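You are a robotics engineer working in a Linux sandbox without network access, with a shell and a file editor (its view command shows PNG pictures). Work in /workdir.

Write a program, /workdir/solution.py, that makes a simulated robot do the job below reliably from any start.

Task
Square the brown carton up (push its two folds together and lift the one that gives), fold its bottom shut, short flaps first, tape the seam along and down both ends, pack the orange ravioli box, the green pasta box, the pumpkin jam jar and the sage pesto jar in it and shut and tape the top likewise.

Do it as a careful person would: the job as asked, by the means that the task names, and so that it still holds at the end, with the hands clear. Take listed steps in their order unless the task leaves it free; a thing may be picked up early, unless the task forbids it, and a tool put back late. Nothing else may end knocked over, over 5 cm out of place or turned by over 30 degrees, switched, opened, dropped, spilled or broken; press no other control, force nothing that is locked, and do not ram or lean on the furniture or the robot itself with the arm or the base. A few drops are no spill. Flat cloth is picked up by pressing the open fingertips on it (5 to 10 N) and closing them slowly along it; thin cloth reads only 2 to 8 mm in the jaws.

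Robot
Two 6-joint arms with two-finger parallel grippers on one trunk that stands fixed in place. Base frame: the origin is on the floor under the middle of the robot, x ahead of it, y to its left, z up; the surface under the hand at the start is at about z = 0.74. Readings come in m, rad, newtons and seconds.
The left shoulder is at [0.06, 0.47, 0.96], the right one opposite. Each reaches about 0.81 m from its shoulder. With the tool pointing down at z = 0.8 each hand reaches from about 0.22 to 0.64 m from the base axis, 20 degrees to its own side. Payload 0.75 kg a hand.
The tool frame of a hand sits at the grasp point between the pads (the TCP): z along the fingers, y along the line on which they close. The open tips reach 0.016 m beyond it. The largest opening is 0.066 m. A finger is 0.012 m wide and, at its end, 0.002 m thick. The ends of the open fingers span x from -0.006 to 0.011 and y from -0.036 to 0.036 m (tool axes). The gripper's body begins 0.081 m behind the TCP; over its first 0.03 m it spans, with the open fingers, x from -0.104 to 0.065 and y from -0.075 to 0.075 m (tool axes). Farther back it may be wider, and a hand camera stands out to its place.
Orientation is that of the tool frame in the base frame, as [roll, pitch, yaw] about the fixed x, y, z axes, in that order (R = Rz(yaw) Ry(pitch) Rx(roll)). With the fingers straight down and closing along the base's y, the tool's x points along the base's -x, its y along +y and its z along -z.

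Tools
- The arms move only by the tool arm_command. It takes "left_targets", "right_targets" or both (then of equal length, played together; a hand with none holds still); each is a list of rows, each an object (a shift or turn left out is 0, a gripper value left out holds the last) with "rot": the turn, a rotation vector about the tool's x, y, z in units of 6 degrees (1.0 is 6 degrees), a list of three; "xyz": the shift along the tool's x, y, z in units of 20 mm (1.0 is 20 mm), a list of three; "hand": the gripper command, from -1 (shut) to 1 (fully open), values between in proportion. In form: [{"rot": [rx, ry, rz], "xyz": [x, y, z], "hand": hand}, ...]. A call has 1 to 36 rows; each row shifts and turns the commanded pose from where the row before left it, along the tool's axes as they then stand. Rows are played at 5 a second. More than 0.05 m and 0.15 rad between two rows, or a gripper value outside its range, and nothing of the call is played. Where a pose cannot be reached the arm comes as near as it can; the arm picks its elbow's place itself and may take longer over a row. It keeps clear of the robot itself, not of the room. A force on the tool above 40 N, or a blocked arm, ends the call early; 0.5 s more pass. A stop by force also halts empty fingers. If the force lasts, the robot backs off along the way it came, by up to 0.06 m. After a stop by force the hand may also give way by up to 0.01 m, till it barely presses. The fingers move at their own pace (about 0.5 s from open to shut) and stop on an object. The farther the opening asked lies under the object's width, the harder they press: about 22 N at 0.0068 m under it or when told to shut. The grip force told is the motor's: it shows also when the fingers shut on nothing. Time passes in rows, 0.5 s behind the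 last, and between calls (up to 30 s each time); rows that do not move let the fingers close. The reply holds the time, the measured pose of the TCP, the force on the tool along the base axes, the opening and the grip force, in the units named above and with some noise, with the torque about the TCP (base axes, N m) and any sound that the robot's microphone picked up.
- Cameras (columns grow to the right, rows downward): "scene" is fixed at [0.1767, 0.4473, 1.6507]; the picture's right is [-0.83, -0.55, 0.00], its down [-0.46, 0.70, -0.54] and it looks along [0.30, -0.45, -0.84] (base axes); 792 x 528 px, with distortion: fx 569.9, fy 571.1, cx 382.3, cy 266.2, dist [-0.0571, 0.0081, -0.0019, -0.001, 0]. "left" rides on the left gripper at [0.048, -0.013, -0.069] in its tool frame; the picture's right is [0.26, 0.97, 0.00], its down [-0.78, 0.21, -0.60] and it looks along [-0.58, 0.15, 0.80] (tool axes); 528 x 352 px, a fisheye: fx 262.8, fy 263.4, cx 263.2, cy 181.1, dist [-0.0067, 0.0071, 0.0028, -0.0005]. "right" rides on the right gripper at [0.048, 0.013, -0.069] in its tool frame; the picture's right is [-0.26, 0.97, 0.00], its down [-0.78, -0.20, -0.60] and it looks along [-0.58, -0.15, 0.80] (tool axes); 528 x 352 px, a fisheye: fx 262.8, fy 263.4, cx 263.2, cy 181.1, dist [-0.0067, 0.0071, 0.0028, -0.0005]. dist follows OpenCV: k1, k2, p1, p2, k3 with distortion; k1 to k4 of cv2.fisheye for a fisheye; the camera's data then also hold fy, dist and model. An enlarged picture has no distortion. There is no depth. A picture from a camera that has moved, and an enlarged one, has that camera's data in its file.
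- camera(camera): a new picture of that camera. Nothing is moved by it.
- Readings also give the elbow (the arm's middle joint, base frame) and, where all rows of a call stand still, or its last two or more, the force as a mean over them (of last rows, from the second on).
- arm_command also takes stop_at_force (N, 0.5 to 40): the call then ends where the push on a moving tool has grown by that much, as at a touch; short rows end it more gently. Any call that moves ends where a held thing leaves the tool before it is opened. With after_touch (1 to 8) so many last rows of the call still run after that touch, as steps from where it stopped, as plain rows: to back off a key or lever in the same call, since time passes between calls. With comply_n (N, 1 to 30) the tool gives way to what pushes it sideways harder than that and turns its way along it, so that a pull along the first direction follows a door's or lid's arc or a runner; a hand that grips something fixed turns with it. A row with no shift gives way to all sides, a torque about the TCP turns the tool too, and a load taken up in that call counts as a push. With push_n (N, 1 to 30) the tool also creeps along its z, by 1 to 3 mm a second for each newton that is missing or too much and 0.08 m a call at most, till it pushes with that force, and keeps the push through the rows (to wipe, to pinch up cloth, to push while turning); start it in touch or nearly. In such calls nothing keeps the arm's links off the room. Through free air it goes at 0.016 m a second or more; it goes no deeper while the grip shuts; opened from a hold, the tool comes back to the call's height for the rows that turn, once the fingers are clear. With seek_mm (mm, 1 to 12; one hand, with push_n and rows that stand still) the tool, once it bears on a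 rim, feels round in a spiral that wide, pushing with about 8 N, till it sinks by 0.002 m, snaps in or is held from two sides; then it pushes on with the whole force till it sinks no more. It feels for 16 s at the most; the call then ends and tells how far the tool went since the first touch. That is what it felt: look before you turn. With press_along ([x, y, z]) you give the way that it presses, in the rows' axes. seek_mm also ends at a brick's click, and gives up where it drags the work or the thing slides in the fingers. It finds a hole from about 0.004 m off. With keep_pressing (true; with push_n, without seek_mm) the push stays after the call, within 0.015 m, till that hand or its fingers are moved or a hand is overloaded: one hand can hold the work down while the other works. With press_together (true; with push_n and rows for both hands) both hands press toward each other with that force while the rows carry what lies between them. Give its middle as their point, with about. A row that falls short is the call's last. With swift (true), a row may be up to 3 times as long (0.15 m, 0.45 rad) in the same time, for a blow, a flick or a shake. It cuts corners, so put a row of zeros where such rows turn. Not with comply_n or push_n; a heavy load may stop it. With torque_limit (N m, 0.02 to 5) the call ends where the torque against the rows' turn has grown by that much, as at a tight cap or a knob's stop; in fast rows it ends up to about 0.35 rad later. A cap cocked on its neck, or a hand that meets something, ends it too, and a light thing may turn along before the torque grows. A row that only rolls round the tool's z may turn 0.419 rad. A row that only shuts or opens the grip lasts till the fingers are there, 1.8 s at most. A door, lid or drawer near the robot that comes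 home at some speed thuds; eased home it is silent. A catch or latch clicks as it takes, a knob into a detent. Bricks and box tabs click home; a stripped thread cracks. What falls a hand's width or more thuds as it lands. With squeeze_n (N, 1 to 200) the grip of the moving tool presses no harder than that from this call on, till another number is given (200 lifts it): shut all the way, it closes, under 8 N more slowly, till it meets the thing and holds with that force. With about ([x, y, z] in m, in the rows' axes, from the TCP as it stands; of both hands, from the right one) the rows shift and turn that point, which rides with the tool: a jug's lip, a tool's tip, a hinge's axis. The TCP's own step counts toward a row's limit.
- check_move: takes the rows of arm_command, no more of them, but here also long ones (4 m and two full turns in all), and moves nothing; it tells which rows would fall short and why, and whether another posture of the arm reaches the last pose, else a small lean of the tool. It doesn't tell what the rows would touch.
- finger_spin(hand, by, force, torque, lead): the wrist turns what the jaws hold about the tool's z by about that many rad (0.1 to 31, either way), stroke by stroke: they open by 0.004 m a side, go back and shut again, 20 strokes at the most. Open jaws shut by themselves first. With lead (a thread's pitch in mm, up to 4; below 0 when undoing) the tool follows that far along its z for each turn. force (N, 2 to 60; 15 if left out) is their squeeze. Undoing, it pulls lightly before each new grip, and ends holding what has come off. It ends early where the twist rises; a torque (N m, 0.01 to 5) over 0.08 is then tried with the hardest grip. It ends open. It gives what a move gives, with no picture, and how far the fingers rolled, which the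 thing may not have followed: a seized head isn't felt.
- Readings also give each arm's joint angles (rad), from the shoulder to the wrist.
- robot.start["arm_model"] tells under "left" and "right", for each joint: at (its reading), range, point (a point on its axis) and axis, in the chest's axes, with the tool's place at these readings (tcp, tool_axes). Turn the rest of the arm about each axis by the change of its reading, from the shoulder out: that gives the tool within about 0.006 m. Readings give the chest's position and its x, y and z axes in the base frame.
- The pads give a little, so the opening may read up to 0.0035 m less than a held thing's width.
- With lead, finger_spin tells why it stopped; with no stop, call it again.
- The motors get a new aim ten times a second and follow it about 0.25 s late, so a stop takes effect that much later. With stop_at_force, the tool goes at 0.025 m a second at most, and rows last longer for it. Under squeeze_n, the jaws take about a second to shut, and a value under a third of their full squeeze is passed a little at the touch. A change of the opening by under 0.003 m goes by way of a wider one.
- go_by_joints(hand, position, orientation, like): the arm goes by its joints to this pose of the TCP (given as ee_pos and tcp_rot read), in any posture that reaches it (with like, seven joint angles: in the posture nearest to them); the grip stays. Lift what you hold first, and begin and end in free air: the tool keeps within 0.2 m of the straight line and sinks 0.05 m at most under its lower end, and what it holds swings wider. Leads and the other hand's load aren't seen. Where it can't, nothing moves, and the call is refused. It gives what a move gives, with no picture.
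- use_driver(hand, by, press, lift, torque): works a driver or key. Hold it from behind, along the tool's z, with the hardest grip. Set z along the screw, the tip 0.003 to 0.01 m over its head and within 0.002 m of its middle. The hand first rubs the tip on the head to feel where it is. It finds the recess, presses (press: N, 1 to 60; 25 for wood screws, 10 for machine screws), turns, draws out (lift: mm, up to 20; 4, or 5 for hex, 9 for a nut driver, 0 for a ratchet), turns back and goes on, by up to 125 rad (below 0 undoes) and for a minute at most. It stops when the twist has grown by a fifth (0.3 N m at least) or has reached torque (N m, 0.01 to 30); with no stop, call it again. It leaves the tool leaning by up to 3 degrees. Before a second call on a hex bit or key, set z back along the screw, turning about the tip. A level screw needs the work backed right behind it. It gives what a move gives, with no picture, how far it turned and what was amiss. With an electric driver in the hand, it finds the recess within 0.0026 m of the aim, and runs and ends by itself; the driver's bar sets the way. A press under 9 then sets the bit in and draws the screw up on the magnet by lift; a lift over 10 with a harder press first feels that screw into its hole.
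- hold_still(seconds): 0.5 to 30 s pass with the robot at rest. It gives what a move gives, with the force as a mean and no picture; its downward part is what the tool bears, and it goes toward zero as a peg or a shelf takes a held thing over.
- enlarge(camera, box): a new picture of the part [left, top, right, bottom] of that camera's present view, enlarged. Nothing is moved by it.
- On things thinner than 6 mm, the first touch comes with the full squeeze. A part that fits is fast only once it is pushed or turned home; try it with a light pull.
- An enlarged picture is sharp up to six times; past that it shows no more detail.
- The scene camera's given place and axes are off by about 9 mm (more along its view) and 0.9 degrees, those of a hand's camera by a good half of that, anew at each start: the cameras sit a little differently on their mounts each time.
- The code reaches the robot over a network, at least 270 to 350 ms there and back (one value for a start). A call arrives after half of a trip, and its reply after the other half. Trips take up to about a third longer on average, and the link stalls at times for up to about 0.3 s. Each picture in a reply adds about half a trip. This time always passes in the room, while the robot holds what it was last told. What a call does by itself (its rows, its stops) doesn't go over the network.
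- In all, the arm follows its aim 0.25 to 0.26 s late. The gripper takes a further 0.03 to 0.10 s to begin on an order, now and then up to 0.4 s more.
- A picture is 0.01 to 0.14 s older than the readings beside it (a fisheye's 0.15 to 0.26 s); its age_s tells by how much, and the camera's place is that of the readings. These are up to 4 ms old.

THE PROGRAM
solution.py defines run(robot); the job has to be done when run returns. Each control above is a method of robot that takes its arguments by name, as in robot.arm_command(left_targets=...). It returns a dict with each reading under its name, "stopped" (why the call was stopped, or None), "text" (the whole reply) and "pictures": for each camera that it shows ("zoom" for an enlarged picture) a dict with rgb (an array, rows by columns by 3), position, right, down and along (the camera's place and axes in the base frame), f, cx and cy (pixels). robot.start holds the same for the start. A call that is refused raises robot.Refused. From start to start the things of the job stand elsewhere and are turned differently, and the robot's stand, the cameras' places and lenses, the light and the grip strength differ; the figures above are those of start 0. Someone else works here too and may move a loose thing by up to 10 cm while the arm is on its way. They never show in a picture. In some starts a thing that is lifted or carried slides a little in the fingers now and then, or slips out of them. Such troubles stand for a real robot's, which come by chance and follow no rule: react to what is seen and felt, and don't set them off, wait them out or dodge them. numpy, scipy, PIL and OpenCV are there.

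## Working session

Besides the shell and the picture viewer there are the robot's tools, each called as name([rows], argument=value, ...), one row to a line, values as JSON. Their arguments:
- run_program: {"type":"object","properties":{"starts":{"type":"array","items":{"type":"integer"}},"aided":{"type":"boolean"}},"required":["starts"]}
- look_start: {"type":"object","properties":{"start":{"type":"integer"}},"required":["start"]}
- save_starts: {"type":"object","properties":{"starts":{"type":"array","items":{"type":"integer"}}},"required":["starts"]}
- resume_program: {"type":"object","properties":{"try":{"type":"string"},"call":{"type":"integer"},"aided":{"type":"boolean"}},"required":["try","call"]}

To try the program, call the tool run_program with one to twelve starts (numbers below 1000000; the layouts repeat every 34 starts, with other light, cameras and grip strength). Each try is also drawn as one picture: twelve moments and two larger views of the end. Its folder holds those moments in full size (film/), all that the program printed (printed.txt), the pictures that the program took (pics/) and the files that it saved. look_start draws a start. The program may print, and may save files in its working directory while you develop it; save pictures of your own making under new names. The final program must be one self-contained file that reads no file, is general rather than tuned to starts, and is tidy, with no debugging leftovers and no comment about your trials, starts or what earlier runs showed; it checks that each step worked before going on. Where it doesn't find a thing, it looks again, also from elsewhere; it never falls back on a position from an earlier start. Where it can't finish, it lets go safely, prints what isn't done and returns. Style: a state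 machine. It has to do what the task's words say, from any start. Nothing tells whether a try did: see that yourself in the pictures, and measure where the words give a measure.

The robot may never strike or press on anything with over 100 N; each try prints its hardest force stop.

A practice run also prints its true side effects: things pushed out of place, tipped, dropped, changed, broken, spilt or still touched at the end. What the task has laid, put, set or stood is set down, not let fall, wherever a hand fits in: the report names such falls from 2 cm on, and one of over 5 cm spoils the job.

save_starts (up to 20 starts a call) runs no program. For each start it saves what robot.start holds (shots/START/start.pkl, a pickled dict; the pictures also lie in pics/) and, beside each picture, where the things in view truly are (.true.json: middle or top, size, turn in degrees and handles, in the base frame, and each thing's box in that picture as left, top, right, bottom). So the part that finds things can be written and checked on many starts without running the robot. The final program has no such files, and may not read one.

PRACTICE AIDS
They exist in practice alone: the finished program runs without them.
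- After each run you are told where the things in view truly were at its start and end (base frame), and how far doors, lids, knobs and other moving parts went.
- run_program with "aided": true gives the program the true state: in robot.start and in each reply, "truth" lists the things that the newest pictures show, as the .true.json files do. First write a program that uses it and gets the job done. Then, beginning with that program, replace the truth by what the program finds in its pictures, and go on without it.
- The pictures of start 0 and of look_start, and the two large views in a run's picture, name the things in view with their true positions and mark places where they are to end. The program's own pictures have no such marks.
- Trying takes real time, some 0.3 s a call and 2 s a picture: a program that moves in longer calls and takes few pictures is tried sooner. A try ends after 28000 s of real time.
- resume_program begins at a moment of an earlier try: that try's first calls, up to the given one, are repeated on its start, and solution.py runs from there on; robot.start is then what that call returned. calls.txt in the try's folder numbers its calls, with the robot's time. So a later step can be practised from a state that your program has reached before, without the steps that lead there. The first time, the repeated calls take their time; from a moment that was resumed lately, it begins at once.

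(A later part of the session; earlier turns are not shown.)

run_program(starts=[3,5,9,14,23,0,1,27], aided=true)

```text
start 3: the program ran to its end; ended at 431 s after 208 calls; force stops 0; side effects: pc carton left bottom is still touched; pc carton back bottom is still touched; picture: runs/059_start3/film.png
truly, at the start (base frame, m): brown carton middle [0.4, -0.055, 0.742], turned -106.0 degrees; orange ravioli box middle [0.375, 0.212, 0.768], turned 131.0 degrees; brown carton inside top [0.357, -0.043, 0.818], turned -106.0 degrees; green pasta box middle [0.446, 0.275, 0.768], turned 131.0 degrees; pumpkin jam jar middle [0.557, 0.307, 0.772], turned 131.0 degrees; sage pesto jar middle [0.494, 0.38, 0.772], turned 131.0 degrees; brown carton left bottom flap middle [0.328, 0.002, 0.748], turned to 0.0 degrees (shut 90.0, open 0.0); brown carton left wall middle [0.41, -0.021, 0.748], turned to 2.0 degrees (shut 90.0, open 0.0); brown carton front bottom flap middle [0.315, -0.03, 0.742], turned to 0.0 degrees (shut 90.0, open 0.0); brown carton left top flap middle [0.492, -0.044, 0.748], turned to 0.0 degrees (shut 90.0, open 0.0); brown carton back bottom flap middle [0.274, -0.175, 0.751], turned to 0.0 degrees (shut 90.0, open 0.0); brown carton back wall middle [0.359, -0.199, 0.751], turned to 178.0 degrees (shut 90.0, open 0.0); brown carton front top flap middle [0.486, -0.079, 0.742], turned to 0.0 degrees (shut 90.0, open 0.0); gift board middle [0.454, 0.281, 0.744], turned 131.0 degrees; brown carton back top flap middle [0.445, -0.223, 0.751], turned to 0.0 degrees (shut 90.0, open 0.0)
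truly, at the end (base frame, m): brown carton middle [0.31, -0.204, 0.867], turned -37.0 degrees; orange ravioli box middle [0.375, 0.212, 0.768], turned 131.0 degrees; brown carton inside top [0.355, -0.143, 0.911], turned -37.0 degrees; green pasta box middle [0.446, 0.275, 0.768], turned 131.0 degrees; pumpkin jam jar middle [0.557, 0.307, 0.772], turned 131.0 degrees; sage pesto jar middle [0.494, 0.38, 0.772], turned 131.0 degrees; brown carton left bottom flap middle [0.289, -0.092, 0.891], turned to 125.0 degrees (shut 90.0, open 0.0); brown carton left wall middle [0.264, -0.074, 0.866], turned to 91.7 degrees (shut 90.0, open 0.0); brown carton back bottom flap middle [0.384, -0.097, 0.948], turned to 37.0 degrees (shut 90.0, open 0.0); brown carton back wall middle [0.397, -0.078, 0.867], turned to 88.3 degrees (shut 90.0, open 0.0); brown carton left top flap middle [0.264, -0.074, 0.782], turned to -0.0 degrees (shut 90.0, open 0.0); brown carton back top flap middle [0.397, -0.079, 0.778], turned to 1.5 degrees (shut 90.0, open 0.0); brown carton front bottom flap middle [0.31, -0.204, 0.955], turned to 1.2 degrees (shut 90.0, open 0.0); brown carton right bottom flap middle [0.412, -0.186, 0.918], turned to 83.2 degrees (shut 90.0, open 0.0); brown carton front top flap middle [0.31, -0.204, 0.778], turned to -0.1 degrees (shut 90.0, open 0.0); brown carton right wall middle [0.443, -0.208, 0.867], turned to 91.7 degrees (shut 90.0, open 0.0)
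truly, parts that move: brown carton left bottom flap turns from 90 (shut) to 0 (open) degrees: 0 at the start, 0 to 132.4 on the way, 125 at the end; brown carton left wall turns from 90 (shut) to 0 (open) degrees: 2 at the start, 2 to 135 on the way, 91.7 at the end; brown carton front bottom flap turns from 90 (shut) to 0 (open) degrees: 0 at the start, -2.6 to 8 on the way, 1.2 at the end; brown carton left top flap turns from 90 (shut) to 0 (open) degrees: 0 at the start, 0 to 0 on the way, -0 at the end; brown carton back bottom flap turns from 90 (shut) to 0 (open) degrees: 0 at the start, -7.7 to 63.7 on the way, 37 at the end; brown carton back wall turns from 90 (shut) to 0 (open) degrees: 178 at the start, 45 to 178 on the way, 88.3 at the end; brown carton front top flap turns from 90 (shut) to 0 (open) degrees: 0 at the start, -0.1 to 4.3 on the way, -0.1 at the end; brown carton back top flap turns from 90 (shut) to 0 (open) degrees: 0 at the start, -1.5 to 4.2 on the way, 1.5 at the end

start 5: the program ran to its end; ended at 207 s after 67 calls; force stops 0; side effects: none; picture: runs/059_start5/film.png
truly, at the start (base frame, m): brown carton middle [0.338, -0.119, 0.742], turned -107.0 degrees; orange ravioli box middle [0.347, 0.359, 0.768], turned 3.0 degrees; brown carton inside top [0.295, -0.106, 0.818], turned -107.0 degrees; green pasta box middle [0.352, 0.264, 0.768], turned 3.0 degrees; pumpkin jam jar middle [0.311, 0.157, 0.772], turned 3.0 degrees; sage pesto jar middle [0.407, 0.162, 0.772], turned 3.0 degrees; gift board middle [0.353, 0.254, 0.744], turned 3.0 degrees; brown carton left bottom flap middle [0.267, -0.06, 0.748], turned to 0.0 degrees (shut 90.0, open 0.0); brown carton left wall middle [0.348, -0.085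, 0.748], turned to 2.0 degrees (shut 90.0, open 0.0); brown carton front bottom flap middle [0.253, -0.093, 0.742], turned to 0.0 degrees (shut 90.0, open 0.0); brown carton left top flap middle [0.429, -0.11, 0.748], turned to 0.0 degrees (shut 90.0, open 0.0); brown carton front top flap middle [0.423, -0.145, 0.742], turned to 0.0 degrees (shut 90.0, open 0.0); brown carton back bottom flap middle [0.209, -0.236, 0.751], turned to 0.0 degrees (shut 90.0, open 0.0); brown carton back wall middle [0.294, -0.262, 0.751], turned to 178.0 degrees (shut 90.0, open 0.0); brown carton back top flap middle [0.379, -0.288, 0.751], turned to 0.0 degrees (shut 90.0, open 0.0)
truly, at the end (base frame, m): brown carton middle [0.328, -0.083, 0.742], turned -90.0 degrees; orange ravioli box middle [0.347, 0.359, 0.768], turned 3.0 degrees; green pasta box middle [0.352, 0.264, 0.768], turned 3.0 degrees; pumpkin jam jar middle [0.31, 0.157, 0.772], turned 1.0 degrees; sage pesto jar middle [0.407, 0.162, 0.772], turned 3.0 degrees; brown carton back bottom flap middle [0.239, -0.148, 0.881], turned to 0.0 degrees (shut 90.0, open 0.0); brown carton right bottom flap middle [0.243, -0.227, 0.81], turned to -0.0 degrees (shut 90.0, open 0.0); brown carton back wall middle [0.328, -0.148, 0.881], turned to 115.7 degrees (shut 90.0, open 0.0); brown carton right wall middle [0.328, -0.227, 0.811], turned to 64.3 degrees (shut 90.0, open 0.0); brown carton front bottom flap middle [0.239, -0.083, 0.742], turned to 0.2 degrees (shut 90.0, open 0.0); brown carton left bottom flap middle [0.243, -0.003, 0.812], turned to 0.0 degrees (shut 90.0, open 0.0); brown carton back top flap middle [0.417, -0.148, 0.881], turned to 0.0 degrees (shut 90.0, open 0.0); brown carton left wall middle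 [0.328, -0.003, 0.812], turned to 64.3 degrees (shut 90.0, open 0.0); brown carton right top flap middle [0.413, -0.227, 0.81], turned to -0.0 degrees (shut 90.0, open 0.0); brown carton front top flap middle [0.417, -0.083, 0.742], turned to 0.2 degrees (shut 90.0, open 0.0); brown carton left top flap middle [0.413, -0.004, 0.812], turned to 0.0 degrees (shut 90.0, open 0.0)
truly, parts that move: brown carton left bottom flap turns from 90 (shut) to 0 (open) degrees: 0 at the start, 0 to 0 on the way, 0 at the end; brown carton left wall turns from 90 (shut) to 0 (open) degrees: 2 at the start, 2 to 135 on the way, 64.3 at the end; brown carton front bottom flap turns from 90 (shut) to 0 (open) degrees: 0 at the start, 0 to 0.2 on the way, 0.2 at the end; brown carton left top flap turns from 90 (shut) to 0 (open) degrees: 0 at the start, 0 to 0 on the way, 0 at the end; brown carton front top flap turns from 90 (shut) to 0 (open) degrees: 0 at the start, 0 to 0.2 on the way, 0.2 at the end; brown carton back bottom flap turns from 90 (shut) to 0 (open) degrees: 0 at the start, 0 to 0 on the way, 0 at the end; brown carton back wall turns from 90 (shut) to 0 (open) degrees: 178 at the start, 45 to 178 on the way, 115.7 at the end; brown carton back top flap turns from 90 (shut) to 0 (open) degrees: 0 at the start, 0 to 0 on the way, 0 at the end

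start 9: the program ran to its end; ended at 738 s after 343 calls; force stops 2, the hardest at 43 N; side effects: pc carton front bottom is still touched; pc carton left bottom is still touched; pc carton back bottom is still touched; pc carton right bottom is still touched; picture: runs/059_start9/film.png
truly, at the start (base frame, m): brown carton middle [0.432, -0.074, 0.742], turned -103.0 degrees; orange ravioli box middle [0.586, 0.259, 0.768], turned -73.0 degrees; brown carton inside top [0.389, -0.064, 0.818], turned -103.0 degrees; green pasta box middle [0.495, 0.231, 0.768], turned -73.0 degrees; pumpkin jam jar middle [0.38, 0.245, 0.772], turned -73.0 degrees; sage pesto jar middle [0.409, 0.154, 0.772], turned -73.0 degrees; brown carton left bottom flap middle [0.357, -0.021, 0.748], turned to 0.0 degrees (shut 90.0, open 0.0); brown carton front bottom flap middle [0.346, -0.054, 0.742], turned to 0.0 degrees (shut 90.0, open 0.0); brown carton left wall middle [0.44, -0.04, 0.748], turned to 2.0 degrees (shut 90.0, open 0.0); brown carton back bottom flap middle [0.312, -0.2, 0.751], turned to 0.0 degrees (shut 90.0, open 0.0); brown carton left top flap middle [0.523, -0.059, 0.748], turned to 0.0 degrees (shut 90.0, open 0.0); brown carton back wall middle [0.399, -0.22, 0.751], turned to 178.0 degrees (shut 90.0, open 0.0); brown carton front top flap middle [0.519, -0.094, 0.742], turned to 0.0 degrees (shut 90.0, open 0.0); brown carton right bottom flap middle [0.308, -0.235, 0.744], turned to -0.0 degrees (shut 90.0, open 0.0); brown carton right wall middle [0.391, -0.255, 0.744], turned to 2.0 degrees (shut 90.0, open 0.0); gift board middle [0.485, 0.228, 0.744], turned -73.0 degrees
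truly, at the end (base frame, m): brown carton middle [0.304, -0.214, 0.866], turned -43.0 degrees; orange ravioli box middle [0.587, 0.261, 0.768], turned -74.0 degrees; brown carton inside top [0.356, -0.158, 0.911], turned -43.0 degrees; green pasta box middle [0.499, 0.237, 0.768], turned -71.0 degrees; pumpkin jam jar middle [0.381, 0.251, 0.772], turned -73.0 degrees; sage pesto jar middle [0.409, 0.159, 0.772], turned -73.0 degrees; brown carton front bottom flap middle [0.306, -0.211, 0.954], turned to 5.2 degrees (shut 90.0, open 0.0); brown carton right bottom flap middle [0.411, -0.208, 0.92], turned to 79.7 degrees (shut 90.0, open 0.0); brown carton left bottom flap middle [0.302, -0.107, 0.92], turned to 79.0 degrees (shut 90.0, open 0.0); brown carton back bottom flap middle [0.402, -0.109, 0.954], turned to 14.8 degrees (shut 90.0, open 0.0); brown carton back wall middle [0.409, -0.101, 0.866], turned to 90.2 degrees (shut 90.0, open 0.0); brown carton right wall middle [0.439, -0.234, 0.866], turned to 89.8 degrees (shut 90.0, open 0.0); brown carton left wall middle [0.275, -0.081, 0.866], turned to 89.7 degrees (shut 90.0, open 0.0); brown carton front top flap middle [0.308, -0.209, 0.777], turned to 8.1 degrees (shut 90.0, open 0.0); brown carton back top flap middle [0.409, -0.101, 0.778], turned to 0.4 degrees (shut 90.0, open 0.0); brown carton right top flap middle [0.439, -0.234, 0.781], turned to -0.0 degrees (shut 90.0, open 0.0)
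truly, parts that move: brown carton left bottom flap turns from 90 (shut) to 0 (open) degrees: 0 at the start, -3 to 119.1 on the way, 79 at the end; brown carton front bottom flap turns from 90 (shut) to 0 (open) degrees: 0 at the start, -2.5 to 5.2 on the way, 5.2 at the end; brown carton left wall turns from 90 (shut) to 0 (open) degrees: 2 at the start, 2 to 135 on the way, 89.7 at the end; brown carton back bottom flap turns from 90 (shut) to 0 (open) degrees: 0 at the start, -9.2 to 14.9 on the way, 14.8 at the end; brown carton left top flap turns from 90 (shut) to 0 (open) degrees: 0 at the start, 0 to 2.1 on the way, 1.4 at the end; brown carton back wall turns from 90 (shut) to 0 (open) degrees: 178 at the start, 45 to 178 on the way, 90.2 at the end; brown carton front top flap turns from 90 (shut) to 0 (open) degrees: 0 at the start, -0.4 to 8.2 on the way, 8.1 at the end; brown carton right bottom flap turns from 90 (shut) to 0 (open) degrees: -0 at the start, -0 to 125.2 on the way, 79.7 at the end

start 14: the program ran to its end; ended at 885 s after 492 calls; force stops 8, the hardest at 43 N; side effects: none; picture: runs/059_start14/film.png
truly, at the start (base frame, m): brown carton middle [0.369, -0.03, 0.742], turned -72.0 degrees; orange ravioli box middle [0.518, 0.282, 0.768], turned -83.0 degrees; brown carton inside top [0.327, -0.044, 0.818], turned -72.0 degrees; green pasta box middle [0.424, 0.271, 0.768], turned -83.0 degrees; pumpkin jam jar middle [0.314, 0.306, 0.772], turned -83.0 degrees; sage pesto jar middle [0.325, 0.211, 0.772], turned -83.0 degrees; gift board middle [0.414, 0.27, 0.744], turned -83.0 degrees; brown carton left wall middle [0.358, 0.004, 0.748], turned to 2.0 degrees (shut 90.0, open 0.0); brown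 carton left bottom flap middle [0.278, -0.023, 0.748], turned to 0.0 degrees (shut 90.0, open 0.0); brown carton front bottom flap middle [0.285, -0.058, 0.742], turned to 0.0 degrees (shut 90.0, open 0.0); brown carton left top flap middle [0.439, 0.031, 0.748], turned to 0.0 degrees (shut 90.0, open 0.0); brown carton front top flap middle [0.454, -0.002, 0.742], turned to 0.0 degrees (shut 90.0, open 0.0); brown carton back wall middle [0.417, -0.172, 0.751], turned to 178.0 degrees (shut 90.0, open 0.0); brown carton back bottom flap middle [0.332, -0.2, 0.751], turned to 0.0 degrees (shut 90.0, open 0.0); brown carton back top flap middle [0.501, -0.144, 0.751], turned to 0.0 degrees (shut 90.0, open 0.0); brown carton right bottom flap middle [0.347, -0.232, 0.744], turned to -0.0 degrees (shut 90.0, open 0.0)
truly, at the end (base frame, m): brown carton middle [0.47, -0.193, 0.792], turned -75.0 degrees; orange ravioli box middle [0.518, 0.282, 0.768], turned -83.0 degrees; green pasta box middle [0.424, 0.271, 0.768], turned -83.0 degrees; pumpkin jam jar middle [0.314, 0.306, 0.772], turned -83.0 degrees; sage pesto jar middle [0.325, 0.211, 0.772], turned -83.0 degrees; brown carton left top flap middle [0.367, -0.105, 0.877], turned to -0.0 degrees (shut 90.0, open 0.0); brown carton back top flap middle [0.322, -0.234, 0.881], turned to -0.7 degrees (shut 90.0, open 0.0); brown carton right top flap middle [0.425, -0.321, 0.877], turned to 0.0 degrees (shut 90.0, open 0.0); brown carton left wall middle [0.367, -0.105, 0.793], turned to 89.7 degrees (shut 90.0, open 0.0); brown carton back wall middle [0.322, -0.234, 0.793], turned to 90.3 degrees (shut 90.0, open 0.0); brown carton front top flap middle [0.502, -0.185, 0.863], turned to -59.2 degrees (shut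 90.0, open 0.0); brown carton left bottom flap middle [0.377, -0.142, 0.746], turned to 89.7 degrees (shut 90.0, open 0.0); brown carton right wall middle [0.425, -0.321, 0.793], turned to 89.7 degrees (shut 90.0, open 0.0); brown carton back bottom flap middle [0.359, -0.224, 0.742], turned to 89.9 degrees (shut 90.0, open 0.0); brown carton right bottom flap middle [0.415, -0.285, 0.746], turned to 89.7 degrees (shut 90.0, open 0.0); brown carton front bottom flap middle [0.433, -0.203, 0.742], turned to 89.9 degrees (shut 90.0, open 0.0)
truly, parts that move: brown carton left wall turns from 90 (shut) to 0 (open) degrees: 2 at the start, 2 to 135 on the way, 89.7 at the end; brown carton left bottom flap turns from 90 (shut) to 0 (open) degrees: 0 at the start, 0 to 133.4 on the way, 89.7 at the end; brown carton front bottom flap turns from 90 (shut) to 0 (open) degrees: 0 at the start, -1.7 to 90.3 on the way, 89.9 at the end; brown carton left top flap turns from 90 (shut) to 0 (open) degrees: 0 at the start, 0 to 0 on the way, -0 at the end; brown carton front top flap turns from 90 (shut) to 0 (open) degrees: 0 at the start, -101.7 to 3 on the way, -59.2 at the end; brown carton back wall turns from 90 (shut) to 0 (open) degrees: 178 at the start, 45 to 178 on the way, 90.3 at the end; brown carton back bottom flap turns from 90 (shut) to 0 (open) degrees: 0 at the start, -7.2 to 90.4 on the way, 89.9 at the end; brown carton back top flap turns from 90 (shut) to 0 (open) degrees: 0 at the start, -1.5 to 10.2 on the way, -0.7 at the end

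start 23: the program ran to its end; ended at 384 s after 174 calls; force stops 0; side effects: pc carton back is still touched; pc carton left bottom is still touched; picture: runs/059_start23/film.png
truly, at the start (base frame, m): brown carton middle [0.331, -0.264, 0.742], turned -72.0 degrees; orange ravioli box middle [0.318, 0.152, 0.768], turned 77.0 degrees; brown carton inside top [0.289, -0.278, 0.818], turned -72.0 degrees; green pasta box middle [0.411, 0.131, 0.768], turned 77.0 degrees; pumpkin jam jar middle [0.502, 0.06, 0.772], turned 77.0 degrees; sage pesto jar middle [0.524, 0.154, 0.772], turned 77.0 degrees; gift board middle [0.42, 0.129, 0.744], turned 77.0 degrees; brown carton back top flap middle [0.463, -0.378, 0.751], turned to 0.0 degrees (shut 90.0, open 0.0); brown carton back wall middle [0.379, -0.406, 0.751], turned to 178.0 degrees (shut 90.0, open 0.0); brown carton front top flap middle [0.415, -0.235, 0.742], turned to 0.0 degrees (shut 90.0, open 0.0); brown carton left top flap middle [0.401, -0.203, 0.748], turned to 0.0 degrees (shut 90.0, open 0.0); brown carton left wall middle [0.32, -0.23, 0.748], turned to 2.0 degrees (shut 90.0, open 0.0); brown carton back bottom flap middle [0.295, -0.434, 0.751], turned to 0.0 degrees (shut 90.0, open 0.0); brown carton front bottom flap middle [0.247, -0.292, 0.742], turned to 0.0 degrees (shut 90.0, open 0.0); brown carton left bottom flap middle [0.24, -0.257, 0.748], turned to 0.0 degrees (shut 90.0, open 0.0); carton leaflet middle [0.701, -0.276, 0.873], turned -108.0 degrees
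truly, at the end (base frame, m): brown carton middle [0.293, -0.203, 0.867], turned -49.0 degrees; orange ravioli box middle [0.318, 0.152, 0.768], turned 77.0 degrees; brown carton inside top [0.351, -0.152, 0.912], turned -49.0 degrees; green pasta box middle [0.411, 0.131, 0.768], turned 77.0 degrees; pumpkin jam jar middle [0.502, 0.06, 0.772], turned 77.0 degrees; sage pesto jar middle [0.524, 0.154, 0.772], turned 77.0 degrees; brown carton left bottom flap middle [0.304, -0.099, 0.915], turned to 88.3 degrees (shut 90.0, open 0.0); brown carton left wall middle [0.28, -0.07, 0.866], turned to 88.3 degrees (shut 90.0, open 0.0); brown carton back bottom flap middle [0.394, -0.12, 0.948], turned to 37.8 degrees (shut 90.0, open 0.0); brown carton back wall middle [0.413, -0.106, 0.867], turned to 91.7 degrees (shut 90.0, open 0.0); brown carton front bottom flap middle [0.294, -0.202, 0.956], turned to 1.1 degrees (shut 90.0, open 0.0); brown carton left top flap middle [0.28, -0.07, 0.781], turned to 0.0 degrees (shut 90.0, open 0.0); brown carton right bottom flap middle [0.402, -0.209, 0.916], turned to 87.7 degrees (shut 90.0, open 0.0); brown carton back top flap middle [0.412, -0.107, 0.778], turned to 2.0 degrees (shut 90.0, open 0.0); brown carton front top flap middle [0.294, -0.203, 0.778], turned to 0.8 degrees (shut 90.0, open 0.0); brown carton right wall middle [0.426, -0.239, 0.868], turned to 88.3 degrees (shut 90.0, open 0.0)
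truly, parts that move: brown carton back top flap turns from 90 (shut) to 0 (open) degrees: 0 at the start, -1.8 to 2 on the way, 2 at the end; brown carton back wall turns from 90 (shut) to 0 (open) degrees: 178 at the start, 45 to 178 on the way, 91.7 at the end; brown carton front top flap turns from 90 (shut) to 0 (open) degrees: 0 at the start, -0.3 to 3.8 on the way, 0.8 at the end; brown carton left top flap turns from 90 (shut) to 0 (open) degrees: 0 at the start, 0 to 0 on the way, 0 at the end; brown carton left wall turns from 90 (shut) to 0 (open) degrees: 2 at the start, 2 to 135 on the way, 88.3 at the end; brown carton back bottom flap turns from 90 (shut) to 0 (open) degrees: 0 at the start, -5.7 to 62.2 on the way, 37.8 at the end; brown carton front bottom flap turns from 90 (shut) to 0 (open) degrees: 0 at the start, -1.8 to 6.6 on the way, 1.1 at the end; brown carton left bottom flap turns from 90 (shut) to 0 (open) degrees: 0 at the start, 0 to 130.8 on the way, 88.3 at the end

start 0: the program ran to its end; ended at 346 s after 155 calls; force stops 1, the hardest at 40 N; side effects: pc carton left bottom is still touched; pc carton back bottom is still touched; pc carton right bottom is still touched; picture: runs/059_start0/film.png
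truly, at the start (base frame, m): brown carton middle [0.499, -0.138, 0.742], turned -97.0 degrees; orange ravioli box middle [0.463, 0.136, 0.768], turned 169.0 degrees; brown carton inside top [0.455, -0.132, 0.818], turned -97.0 degrees; green pasta box middle [0.481, 0.229, 0.768], turned 169.0 degrees; pumpkin jam jar middle [0.548, 0.323, 0.772], turned 169.0 degrees; sage pesto jar middle [0.454, 0.342, 0.772], turned 169.0 degrees; gift board middle [0.483, 0.239, 0.744], turned 169.0 degrees; brown carton left bottom flap middle [0.419, -0.092, 0.748], turned to 0.0 degrees (shut 90.0, open 0.0); brown carton front bottom flap middle [0.411, -0.127, 0.742], turned to 0.0 degrees (shut 90.0, open 0.0); brown carton back bottom flap middle [0.392, -0.275, 0.751], turned to 0.0 degrees (shut 90.0, open 0.0); brown carton left wall middle [0.503, -0.103, 0.748], turned to 2.0 degrees (shut 90.0, open 0.0); brown carton back wall middle [0.481, -0.286, 0.751], turned to 178.0 degrees (shut 90.0, open 0.0); brown carton left top flap middle [0.588, -0.113, 0.748], turned to 0.0 degrees (shut 90.0, open 0.0); brown carton front top flap middle [0.587, -0.148, 0.742], turned to 0.0 degrees (shut 90.0, open 0.0); brown carton back top flap middle [0.569, -0.297, 0.751], turned to 0.0 degrees (shut 90.0, open 0.0)
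truly, at the end (base frame, m): brown carton middle [0.338, -0.255, 0.866], turned -51.0 degrees; orange ravioli box middle [0.463, 0.14, 0.768], turned 165.0 degrees; brown carton inside top [0.398, -0.207, 0.911], turned -51.0 degrees; green pasta box middle [0.481, 0.229, 0.768], turned 169.0 degrees; pumpkin jam jar middle [0.548, 0.323, 0.772], turned 169.0 degrees; sage pesto jar middle [0.454, 0.342, 0.772], turned 169.0 degrees; brown carton front bottom flap middle [0.339, -0.255, 0.955], turned to 1.4 degrees (shut 90.0, open 0.0); brown carton left bottom flap middle [0.351, -0.148, 0.918], turned to 82.5 degrees (shut 90.0, open 0.0); brown carton right bottom flap middle [0.445, -0.266, 0.927], turned to 68.3 degrees (shut 90.0, open 0.0); brown carton back bottom flap middle [0.452, -0.161, 0.955], turned to 8.5 degrees (shut 90.0, open 0.0); brown carton back wall middle [0.457, -0.157, 0.866], turned to 89.5 degrees (shut 90.0, open 0.0); brown carton left wall middle [0.327, -0.119, 0.866], turned to 90.4 degrees (shut 90.0, open 0.0); brown carton right wall middle [0.468, -0.293, 0.866], turned to 90.5 degrees (shut 90.0, open 0.0); brown carton front top flap middle [0.341, -0.253, 0.778], turned to 4.8 degrees (shut 90.0, open 0.0); brown carton back top flap middle [0.457, -0.157, 0.778], turned to -0.8 degrees (shut 90.0, open 0.0); brown carton left top flap middle [0.327, -0.119, 0.781], turned to 0.0 degrees (shut 90.0, open 0.0)
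truly, parts that move: brown carton left bottom flap turns from 90 (shut) to 0 (open) degrees: 0 at the start, 0 to 130.5 on the way, 82.5 at the end; brown carton front bottom flap turns from 90 (shut) to 0 (open) degrees: 0 at the start, -1.9 to 1.8 on the way, 1.4 at the end; brown carton back bottom flap turns from 90 (shut) to 0 (open) degrees: 0 at the start, -7.1 to 12.8 on the way, 8.5 at the end; brown carton left wall turns from 90 (shut) to 0 (open) degrees: 2 at the start, 2 to 135 on the way, 90.4 at the end; brown carton back wall turns from 90 (shut) to 0 (open) degrees: 178 at the start, 45 to 178 on the way, 89.5 at the end; brown carton left top flap turns from 90 (shut) to 0 (open) degrees: 0 at the start, 0 to 0 on the way, 0 at the end; brown carton front top flap turns from 90 (shut) to 0 (open) degrees: 0 at the start, -0.8 to 4.9 on the way, 4.8 at the end; brown carton back top flap turns from 90 (shut) to 0 (open) degrees: 0 at the start, -4.1 to 1.9 on the way, -0.8 at the end

start 1: the program ran to its end; ended at 930 s after 548 calls; force stops 0; side effects: none; picture: runs/059_start1/film.png
truly, at the start (base frame, m): brown carton middle [0.34, -0.163, 0.742], turned -75.0 degrees; orange ravioli box middle [0.569, 0.083, 0.768], turned -94.0 degrees; brown carton inside top [0.297, -0.175, 0.818], turned -75.0 degrees; green pasta box middle [0.474, 0.089, 0.768], turned -94.0 degrees; pumpkin jam jar middle [0.373, 0.145, 0.772], turned -94.0 degrees; sage pesto jar middle [0.366, 0.049, 0.772], turned -94.0 degrees; brown carton back wall middle [0.38, -0.307, 0.751], turned to 178.0 degrees (shut 90.0, open 0.0); brown carton left wall middle [0.331, -0.129, 0.748], turned to 2.0 degrees (shut 90.0, open 0.0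); brown carton front bottom flap middle [0.255, -0.186, 0.742], turned to 0.0 degrees (shut 90.0, open 0.0); brown carton front top flap middle [0.426, -0.139, 0.742], turned to 0.0 degrees (shut 90.0, open 0.0); brown carton back bottom flap middle [0.294, -0.331, 0.751], turned to 0.0 degrees (shut 90.0, open 0.0); brown carton back top flap middle [0.466, -0.284, 0.751], turned to 0.0 degrees (shut 90.0, open 0.0); brown carton left bottom flap middle [0.249, -0.151, 0.748], turned to 0.0 degrees (shut 90.0, open 0.0); brown carton left top flap middle [0.413, -0.106, 0.748], turned to 0.0 degrees (shut 90.0, open 0.0); gift board middle [0.464, 0.09, 0.744], turned -94.0 degrees; carton leaflet middle [0.676, -0.268, 0.873], turned -105.0 degrees
truly, at the end (base frame, m): brown carton middle [0.47, -0.206, 0.792], turned -79.0 degrees; orange ravioli box middle [0.569, 0.083, 0.768], turned -94.0 degrees; green pasta box middle [0.474, 0.089, 0.768], turned -94.0 degrees; pumpkin jam jar middle [0.373, 0.145, 0.772], turned -94.0 degrees; sage pesto jar middle [0.366, 0.049, 0.772], turned -94.0 degrees; brown carton left top flap middle [0.374, -0.11, 0.878], turned to -0.7 degrees (shut 90.0, open 0.0); brown carton back top flap middle [0.318, -0.234, 0.882], turned to -1.0 degrees (shut 90.0, open 0.0); brown carton right top flap middle [0.415, -0.33, 0.878], turned to -0.0 degrees (shut 90.0, open 0.0); brown carton left wall middle [0.373, -0.11, 0.793], turned to 90.3 degrees (shut 90.0, open 0.0); brown carton back wall middle [0.319, -0.234, 0.793], turned to 89.7 degrees (shut 90.0, open 0.0); brown carton front top flap middle [0.502, -0.2, 0.863], turned to -58.2 degrees (shut 90.0, open 0.0); brown carton right wall middle [0.415, -0.33, 0.793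], turned to 90.3 degrees (shut 90.0, open 0.0); brown carton left bottom flap middle [0.38, -0.148, 0.746], turned to 89.7 degrees (shut 90.0, open 0.0); brown carton back bottom flap middle [0.356, -0.227, 0.742], turned to 89.8 degrees (shut 90.0, open 0.0); gift board middle [0.464, 0.09, 0.744], turned -94.0 degrees; brown carton right bottom flap middle [0.408, -0.292, 0.746], turned to 89.7 degrees (shut 90.0, open 0.0)
truly, parts that move: brown carton back wall turns from 90 (shut) to 0 (open) degrees: 178 at the start, 45 to 178 on the way, 89.7 at the end; brown carton left wall turns from 90 (shut) to 0 (open) degrees: 2 at the start, 2 to 135 on the way, 90.3 at the end; brown carton front bottom flap turns from 90 (shut) to 0 (open) degrees: 0 at the start, -1.7 to 90.4 on the way, 89.9 at the end; brown carton front top flap turns from 90 (shut) to 0 (open) degrees: 0 at the start, -100 to 2.8 on the way, -58.2 at the end; brown carton back bottom flap turns from 90 (shut) to 0 (open) degrees: 0 at the start, -9.5 to 90.3 on the way, 89.8 at the end; brown carton back top flap turns from 90 (shut) to 0 (open) degrees: 0 at the start, -2.4 to 5.1 on the way, -1 at the end; brown carton left bottom flap turns from 90 (shut) to 0 (open) degrees: 0 at the start, 0 to 130.1 on the way, 89.7 at the end; brown carton left top flap turns from 90 (shut) to 0 (open) degrees: 0 at the start, -1.4 to 0 on the way, -0.7 at the end

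start 27: the program ran to its end; ended at 179 s after 54 calls; force stops 0; side effects: none; picture: runs/059_start27/film.png
truly, at the start (base frame, m): brown carton middle [0.404, -0.111, 0.742], turned -95.0 degrees; orange ravioli box middle [0.455, 0.133, 0.768], turned 97.0 degrees; brown carton inside top [0.36, -0.107, 0.818], turned -95.0 degrees; green pasta box middle [0.55, 0.144, 0.768], turned 97.0 degrees; pumpkin jam jar middle [0.66, 0.11, 0.772], turned 97.0 degrees; sage pesto jar middle [0.648, 0.205, 0.772], turned 97.0 degrees; brown carton left bottom flap middle [0.323, -0.068, 0.748], turned to 0.0 degrees (shut 90.0, open 0.0); brown carton front bottom flap middle [0.316, -0.103, 0.742], turned to 0.0 degrees (shut 90.0, open 0.0); gift board middle [0.56, 0.146, 0.744], turned 97.0 degrees; brown carton left wall middle [0.407, -0.076, 0.748], turned to 2.0 degrees (shut 90.0, open 0.0); brown carton back bottom flap middle [0.302, -0.252, 0.751], turned to 0.0 degrees (shut 90.0, open 0.0); brown carton back wall middle [0.39, -0.261, 0.751], turned to 178.0 degrees (shut 90.0, open 0.0); brown carton right bottom flap middle [0.302, -0.288, 0.744], turned to -0.0 degrees (shut 90.0, open 0.0); brown carton left top flap middle [0.492, -0.084, 0.748], turned to 0.0 degrees (shut 90.0, open 0.0); brown carton front top flap middle [0.493, -0.119, 0.742], turned to 0.0 degrees (shut 90.0, open 0.0); brown carton right wall middle [0.387, -0.296, 0.744], turned to 2.0 degrees (shut 90.0, open 0.0)
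truly, at the end (base frame, m): brown carton middle [0.406, -0.077, 0.742], turned -96.0 degrees; orange ravioli box middle [0.456, 0.14, 0.768], turned 96.0 degrees; brown carton inside top [0.362, -0.072, 0.818], turned -96.0 degrees; green pasta box middle [0.55, 0.148, 0.768], turned 96.0 degrees; pumpkin jam jar middle [0.66, 0.111, 0.772], turned 96.0 degrees; sage pesto jar middle [0.65, 0.207, 0.772], turned 96.0 degrees; brown carton back bottom flap middle [0.31, -0.14, 0.877], turned to 0.0 degrees (shut 90.0, open 0.0); brown carton right bottom flap middle [0.306, -0.215, 0.808], turned to -0.0 degrees (shut 90.0, open 0.0); brown carton back wall middle [0.399, -0.15, 0.877], turned to 119.1 degrees (shut 90.0, open 0.0); brown carton front bottom flap middle [0.318, -0.068, 0.742], turned to 0.2 degrees (shut 90.0, open 0.0); brown carton right wall middle [0.39, -0.224, 0.808], turned to 60.9 degrees (shut 90.0, open 0.0); brown carton left bottom flap middle [0.33, 0.007, 0.81], turned to 0.0 degrees (shut 90.0, open 0.0); brown carton left wall middle [0.415, -0.002, 0.81], turned to 60.9 degrees (shut 90.0, open 0.0); brown carton back top flap middle [0.487, -0.159, 0.877], turned to 0.0 degrees (shut 90.0, open 0.0); brown carton right top flap middle [0.475, -0.234, 0.808], turned to -0.0 degrees (shut 90.0, open 0.0); brown carton front top flap middle [0.495, -0.087, 0.742], turned to 0.4 degrees (shut 90.0, open 0.0)
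truly, parts that move: brown carton left bottom flap turns from 90 (shut) to 0 (open) degrees: 0 at the start, 0 to 0 on the way, 0 at the end; brown carton front bottom flap turns from 90 (shut) to 0 (open) degrees: 0 at the start, 0 to 0.2 on the way, 0.2 at the end; brown carton left wall turns from 90 (shut) to 0 (open) degrees: 2 at the start, 2 to 135 on the way, 60.9 at the end; brown carton back bottom flap turns from 90 (shut) to 0 (open) degrees: 0 at the start, 0 to 0 on the way, 0 at the end; brown carton back wall turns from 90 (shut) to 0 (open) degrees: 178 at the start, 45 to 178 on the way, 119.1 at the end; brown carton right bottom flap turns from 90 (shut) to 0 (open) degrees: -0 at the start, -0 to -0 on the way, -0 at the end; brown carton left top flap turns from 90 (shut) to 0 (open) degrees: 0 at the start, 0 to 0 on the way, 0 at the end; brown carton front top flap turns from 90 (shut) to 0 (open) degrees: 0 at the start, 0 to 0.4 on the way, 0.4 at the end
```

```bash
cd /workdir; for s in 5 27 3 23; do echo "#### $s"; cut -c1-190 runs/059_start$s/out.txt | tail -$([ $s = 3 ] && echo 62 || echo 36); done
```

```text
#### 5
   carton [ 316 -190  746] -17 off [-84  10] -17 2 [0 0 0 0]
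== survey done [8] 8s  | [ 316 -190  746] -17 t0
[9] goal [30  0  0] 24.0  | [ 316 -190  746] -17 t0 e [-3  1  5] [-1 -1  2]
   carton [ 344 -188  746] 5 off [-2  3] -2 2 [0 0 0 0]
== draw_near done [21] 28s  lw=2 | [ 344 -188  746] 5 t0
[35] planted 3 375  lw=2 | [ 343 -177  746] 3 t0 e [-2  1  0] [-3  4 -1]
[38] span 26.0 [-1  1  0] [-9  9  0] [0. 7. 8.] [ -2. -17.  -0.]  lw=2 | [ 338 -172  747] 1 t0 e [-1  1  0] [-9  9  0]
[40] given 13 100 [0. 6. 5.] [-0. -4. -6.]  lw=33 | [ 338 -158  795] 1 t3 e [-1  3  0] [-6 14  1]
[42] given 18  lw=40 | [ 338 -154  798] 1 t2 e [-1  3  0] [-9 20  2]
[47] deep 167  lw=135 | [ 344 -184  910] 2 t61 e [-2 -2  3] [ 4 -6  3]
[55] eased [2. 9. 6.] [ 2. -9. 21.]  lw=93 | [ 340 -112  838] 1 t10 e [ 5  7 -9] [ 7 -2  9]
   carton [ 328 -115  812] 0 off [-9  7] -5 64 [0 0 0 0]
== square_up done [63] 197s  lw=64 | [ 328 -115  812] 0 t0
  ! 66 ["right hand out of reach, approached as far as the arm can: row 2 (row 2: the arm would meet the robot's body; short by 0.015 m and 0.0 rad)"] 
  ! 67 ["right hand out of reach, approached as far as the arm can: row 1 (row 1: the arm would meet the robot's body; short by 0.011 m and 0.017 rad"] 
TROUBLE something is in a hand's way
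#### 27
   carton [ 397 -186  746] -5 off [-3 14] -5 2 [0 0 0 0]
== survey done [8] 8s  | [ 397 -186  746] -5 t0
[9] goal [0 0 0] 0  | [ 397 -186  746] -5 t0 e [ 0 -3  5] [-2  2 -3]
== draw_near done [9] 8s  | [ 397 -186  746] -5 t0
[22] planted 4 376  lw=2 | [ 398 -174  746] -6 t0 e [-1  0  0] [0 3 1]
[25] span 23.0 [-1  1 -1] [1 5 2] [5. 4. 8.] [ -9. -21.   3.]  lw=2 | [ 402 -173  748] -4 t0 e [-1  1 -1] [1 5 2]
[27] given 9 100 [6. 1. 6.] [-0. -4. -7.]  lw=30 | [ 403 -160  794] -4 t4 e [-1  2  0] [-1 12  1]
[29] given 14  lw=36 | [ 403 -158  796] -4 t3 e [-1  2  0] [ 0 17  1]
[34] deep 159  lw=135 | [ 404 -176  911] -4 t62 e [ 0  0 -1] [ 3 -2  7]
[42] eased [4. 7. 5.] [ -6. -11.  26.]  lw=88 | [ 413 -106  835] -6 t10 e [ 5  6 -4] [ 5 -2 10]
   carton [ 402 -113  809] -6 off [3 5] -1 61 [0 0 0 0]
== square_up done [50] 170s  lw=61 | [ 402 -113  809] -6 t0
  ! 53 ["right hand out of reach, approached as far as the arm can: row 1 (row 1: the arm would meet the robot's body; short by 0.017 m and 0.017 rad"] 
  ! 54 ["right hand out of reach, approached as far as the arm can: row 1 (row 1: the arm would meet the robot's body; short by 0.014 m and 0.017 rad"] 
TROUBLE something is in a hand's way
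#### 3
   carton [ 380 -127  746] -16 off [-21  73] -16 2 [0 0 0 0]
== survey done [8] 8s  | [ 379 -127  746] -16 t0
[9] goal [0 0 0] 12.0  | ? tNone e [-1  0  3] [ 0  0 -3]
   carton [ 379 -123  746] -3 off [-1  4] 1 2 [0 0 0 0]
== draw_near done [22] 28s  lw=2 | [ 379 -123  746] -3 tNone
[37] planted 5 380  lw=2 | [ 381 -116  746] -2 t0 e [-2  2  0] [3 0 1]
[40] span 16.0 [-1  3  0] [4 1 1] [2. 9. 5.] [ -3. -19.   4.]  lw=2 | [ 382 -115  746] -2 t0 e [-1  3  0] [4 1 1]
[42] given 9 98 [1. 8. 3.] [ 0. -6. -6.]  lw=22 | [ 382 -106  792] -2 t6 e [-2  3  0] [-1  9  0]
   carton [ 381 -119  747] -2 off [2 4] 1 3 [0 0 0 0]
== square_up done [50] 72s  lw=3 | [ 381 -119  747] -2 tNone
[51] goal [0 0 0] 0  lw=3 | [ 381 -119  748] -2 tNone e [-1 -1 -1] [ 0 -1  5]
== draw_near done [51] 72s  lw=3 | [ 381 -119  748] -2 tNone
[66] planted 5 380  lw=4 | [ 380 -109  749] -2 t0 e [2 2 1] [2 0 1]
[69] span 20.0 [3 5 0] [3 4 2] [ 1. 12.  1.] [ -7. -18.   4.]  lw=4 | [ 382 -106  749] -2 t0 e [3 5 0] [3 4 2]
[71] given 13 99 [ 1.  5. -0.] [ 0. -6. -5.]  lw=31 | [380 -97 796] -2 t4 e [0 2 0] [-1 10  0]
[73] given 19  lw=37 | [380 -94 799] -1 t3 e [0 1 0] [ 0 16  3]
[78] deep 173  lw=135 | [ 382 -117  911] -1 t61 e [8 2 8] [ 5 -8  4]
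[86] eased [ 3. -0.  4.] [-12.  -8.  20.]  lw=97 | [377 -44 837] 2 t10 e [-2  1  0] [-1  2  7]
   carton [377 -41 819] 2 off [-6 12] 4 90 [0 0 0 0]
== square_up done [94] 238s  | [377 -41 819] 2 t0
[98] astride 24  | [377 -41 819] 2 t0 e [-4 -3  3] [1 0 0]
[103] swung 2  bbf=-2 lw=74 | [ 359 -168  911] 15 t93 e [-5 -3  2] [-1 -1 -1]
[106] down  bbf=5 btf=4 lw=74 | [ 369 -168  877] 15 t94 e [-5 -3  2] [ 5 -3 21]
== stand_up done [107] 264s  bbf=5 btf=4 lw=74 | [ 369 -168  877] 15 t94
   carton [ 363 -174  866] 16 off [-2 -9] 1 74 [0 1 0 0]
   carton [ 362 -150  866] 43 off [6 0] 0 75 [0 1 0 0]
[130] pushed  lw=97 | [ 380 -172  867] 43 t90 e [-1 -2 -1] [ 1 -1  0]
   carton [ 380 -171  866] 43 off [ 7 -5] 0 96 [ 0 -1  0  0]
   carton [ 357 -152  866] 44 off [ 2 -2] 1 91 [-1 -1  0  0]
== line_up done [150] 332s  lw=91 | [ 357 -152  866] 44 t90
[161] bent  lw=91 rbf=128 | [ 362 -158  866] 45 t90 e [ 0  1 -3] [-3  6  2]
   carton [ 368 -166  866] 45 off [ 11 -14] 0 91 [-1  0  0 76]
== fold_short_flap done [168] 365s  lw=91 rbf=76 | [ 368 -166  866] 45 t90
[177] bent  lbf=132 lw=91 rbf=76 | [ 369 -162  866] 46 t90 e [ 4  2 -4] [-1  2  2]
   carton [ 362 -158  866] 45 off [-6  9] 1 89 [-1  0 80 76]
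== fold_short_flap done [184] 398s  lbf=80 rbf=76 | [ 362 -158  866] 45 t90
== fold_short_flap done [184] 398s  lbf=80 rbf=76 | [ 362 -158  866] 45 t90
[193] held 50 [-1.  1. 15.] [1 1 3]  lbf=81 rbf=82 | [ 362 -158  866] 46 t90 e [ 1  2 -7] [1 1 3]
[203] far [-9  0 -5]  bbf=38 btf=2 fbf=8 ftf=2 lbf=92 | [ 361 -162  866] 48 t90 e [-9  0 -2] [ 0 -3 -5]
   carton [ 354 -141  866] 53 off [-8 17] 8 92 [  1  37 125  83]
TROUBLE the far flap is not shut
#### 23
[9] goal [15 60  0] 0  lw=2 | [ 355 -335  746] 18 t0 e [-1  0  4] [0 2 1]
   carton [ 366 -276  746] 18 off [-4 -1] 0 2 [0 0 0 0]
== draw_near done [23] 31s  lw=2 | [ 366 -276  746] 18 t0
[35] planted 5 382  lw=2 | [ 364 -270  747] 17 t0 e [0 0 0] [ 0 -4  1]
[38] span 11.0 [0 0 0] [-3 -4  2] [ 0.  6. 11.] [  9. -17.  -5.]  lw=4 | [ 363 -270  748] 17 t0 e [0 0 0] [-3 -4  2]
[40] given 6 98 [-1.  6.  7.] [ 2. -5. -5.]  lw=22 | [ 362 -260  795] 17 t7 e [0 0 0] [-6  4 -1]
   carton [ 365 -271  751] 18 off [-1  5] 0 5 [0 0 0 0]
== square_up done [48] 74s  lw=5 | [ 365 -271  751] 18 t0
[49] goal [0 0 0] 0  lw=5 | [ 365 -270  750] 18 t0 e [-4  0 -1] [-3 -1  3]
== draw_near done [49] 74s  lw=5 | [ 365 -270  750] 18 t0
[62] planted 5 382  lw=6 | [ 363 -264  752] 17 t0 e [0 1 0] [ 0 -3  1]
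[65] span 13.0 [0 1 0] [-2 -3  5] [-1.  9. 13.] [  8. -18.  -2.]  lw=8 | [ 362 -264  754] 17 t0 e [0 1 0] [-2 -3  5]
[67] given 13 97 [-1.  7.  6.] [ 1. -4. -6.]  lw=30 | [ 357 -254  798] 16 t6 e [ 0 -1  1] [-9  9 -2]
[69] given 20  lw=39 | [ 355 -250  802] 16 t3 e [ 0 -1  0] [-13  16  -1]
[74] deep 170  lw=135 | [ 362 -272  912] 19 t66 e [-4 -4  7] [ 1 -9 -2]
[82] eased [ 0. -1.  2.] [ 2. -1.  2.]  lw=85 | [ 344 -200  818] 16 t0 e [ 1  1 -4] [ 1 -1  1]
   carton [ 344 -202  818] 16 off [0 8] -2 84 [0 0 0 0]
== square_up done [90] 243s  lw=84 | [ 344 -202  818] 16 t0
[94] astride 0  lw=84 | [ 344 -202  818] 16 t0 e [ 0 -1  2] [ 2 -1  2]
[99] swung 2  bbf=-2 lw=87 | [ 354 -154  935] 12 t93 e [-1 -1  2] [ 1  1 -1]
[102] down  bbf=-2 lw=87 | [ 358 -152  872] 12 t90 e [-1 -1  1] [ 0  1 -2]
== stand_up done [103] 268s  bbf=-2 lw=87 | [ 358 -152  872] 12 t90
   carton [ 357 -150  866] 11 off [-8 14] -4 87 [ 0 -1  0  0]
   carton [ 352 -149  866] 40 off [-3  1] -4 88 [ 1 -1  0  0]
== line_up done [119] 290s  lw=88 | [ 352 -149  866] 40 t90
[128] bent  lw=88 rbf=129 | [ 354 -151  867] 40 t90 e [ 2 -1 -1] [-3  3  1]
   carton [ 358 -158  866] 40 off [ 6 -9] 1 88 [ 1 -1  0 78]
== fold_short_flap done [135] 320s  lw=88 rbf=78 | [ 358 -158  866] 40 t90
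[144] bent  lbf=131 lw=87 rbf=78 | [ 359 -156  866] 39 t90 e [ 3  0 -1] [-1  3  2]
   carton [ 352 -149  866] 39 off [-6  9] -1 87 [ 0 -1 78 78]
== fold_short_flap done [151] 353s  lbf=78 lw=87 rbf=78 | [ 352 -149  866] 39 t90
== fold_short_flap done [151] 353s  lbf=78 lw=87 rbf=78 | [ 352 -149  866] 39 t90
[159] held 49 [-4. -3. 13.] [0 0 2]  btf=2 lbf=81 lw=87 rbf=82 | [ 356 -155  866] 40 t90 e [ 0  0 -4] [0 0 2]
[169] far [-11  -3  -1]  bbf=38 fbf=7 ftf=2 lw=88 | [ 352 -156  867] 40 t90 e [-11  -3   2] [-2  0 -4]
   carton [ 353 -154  867] 41 off [ 1 -6] 2 88 [ 1 38 88 88]
TROUBLE the far flap is not shut
```

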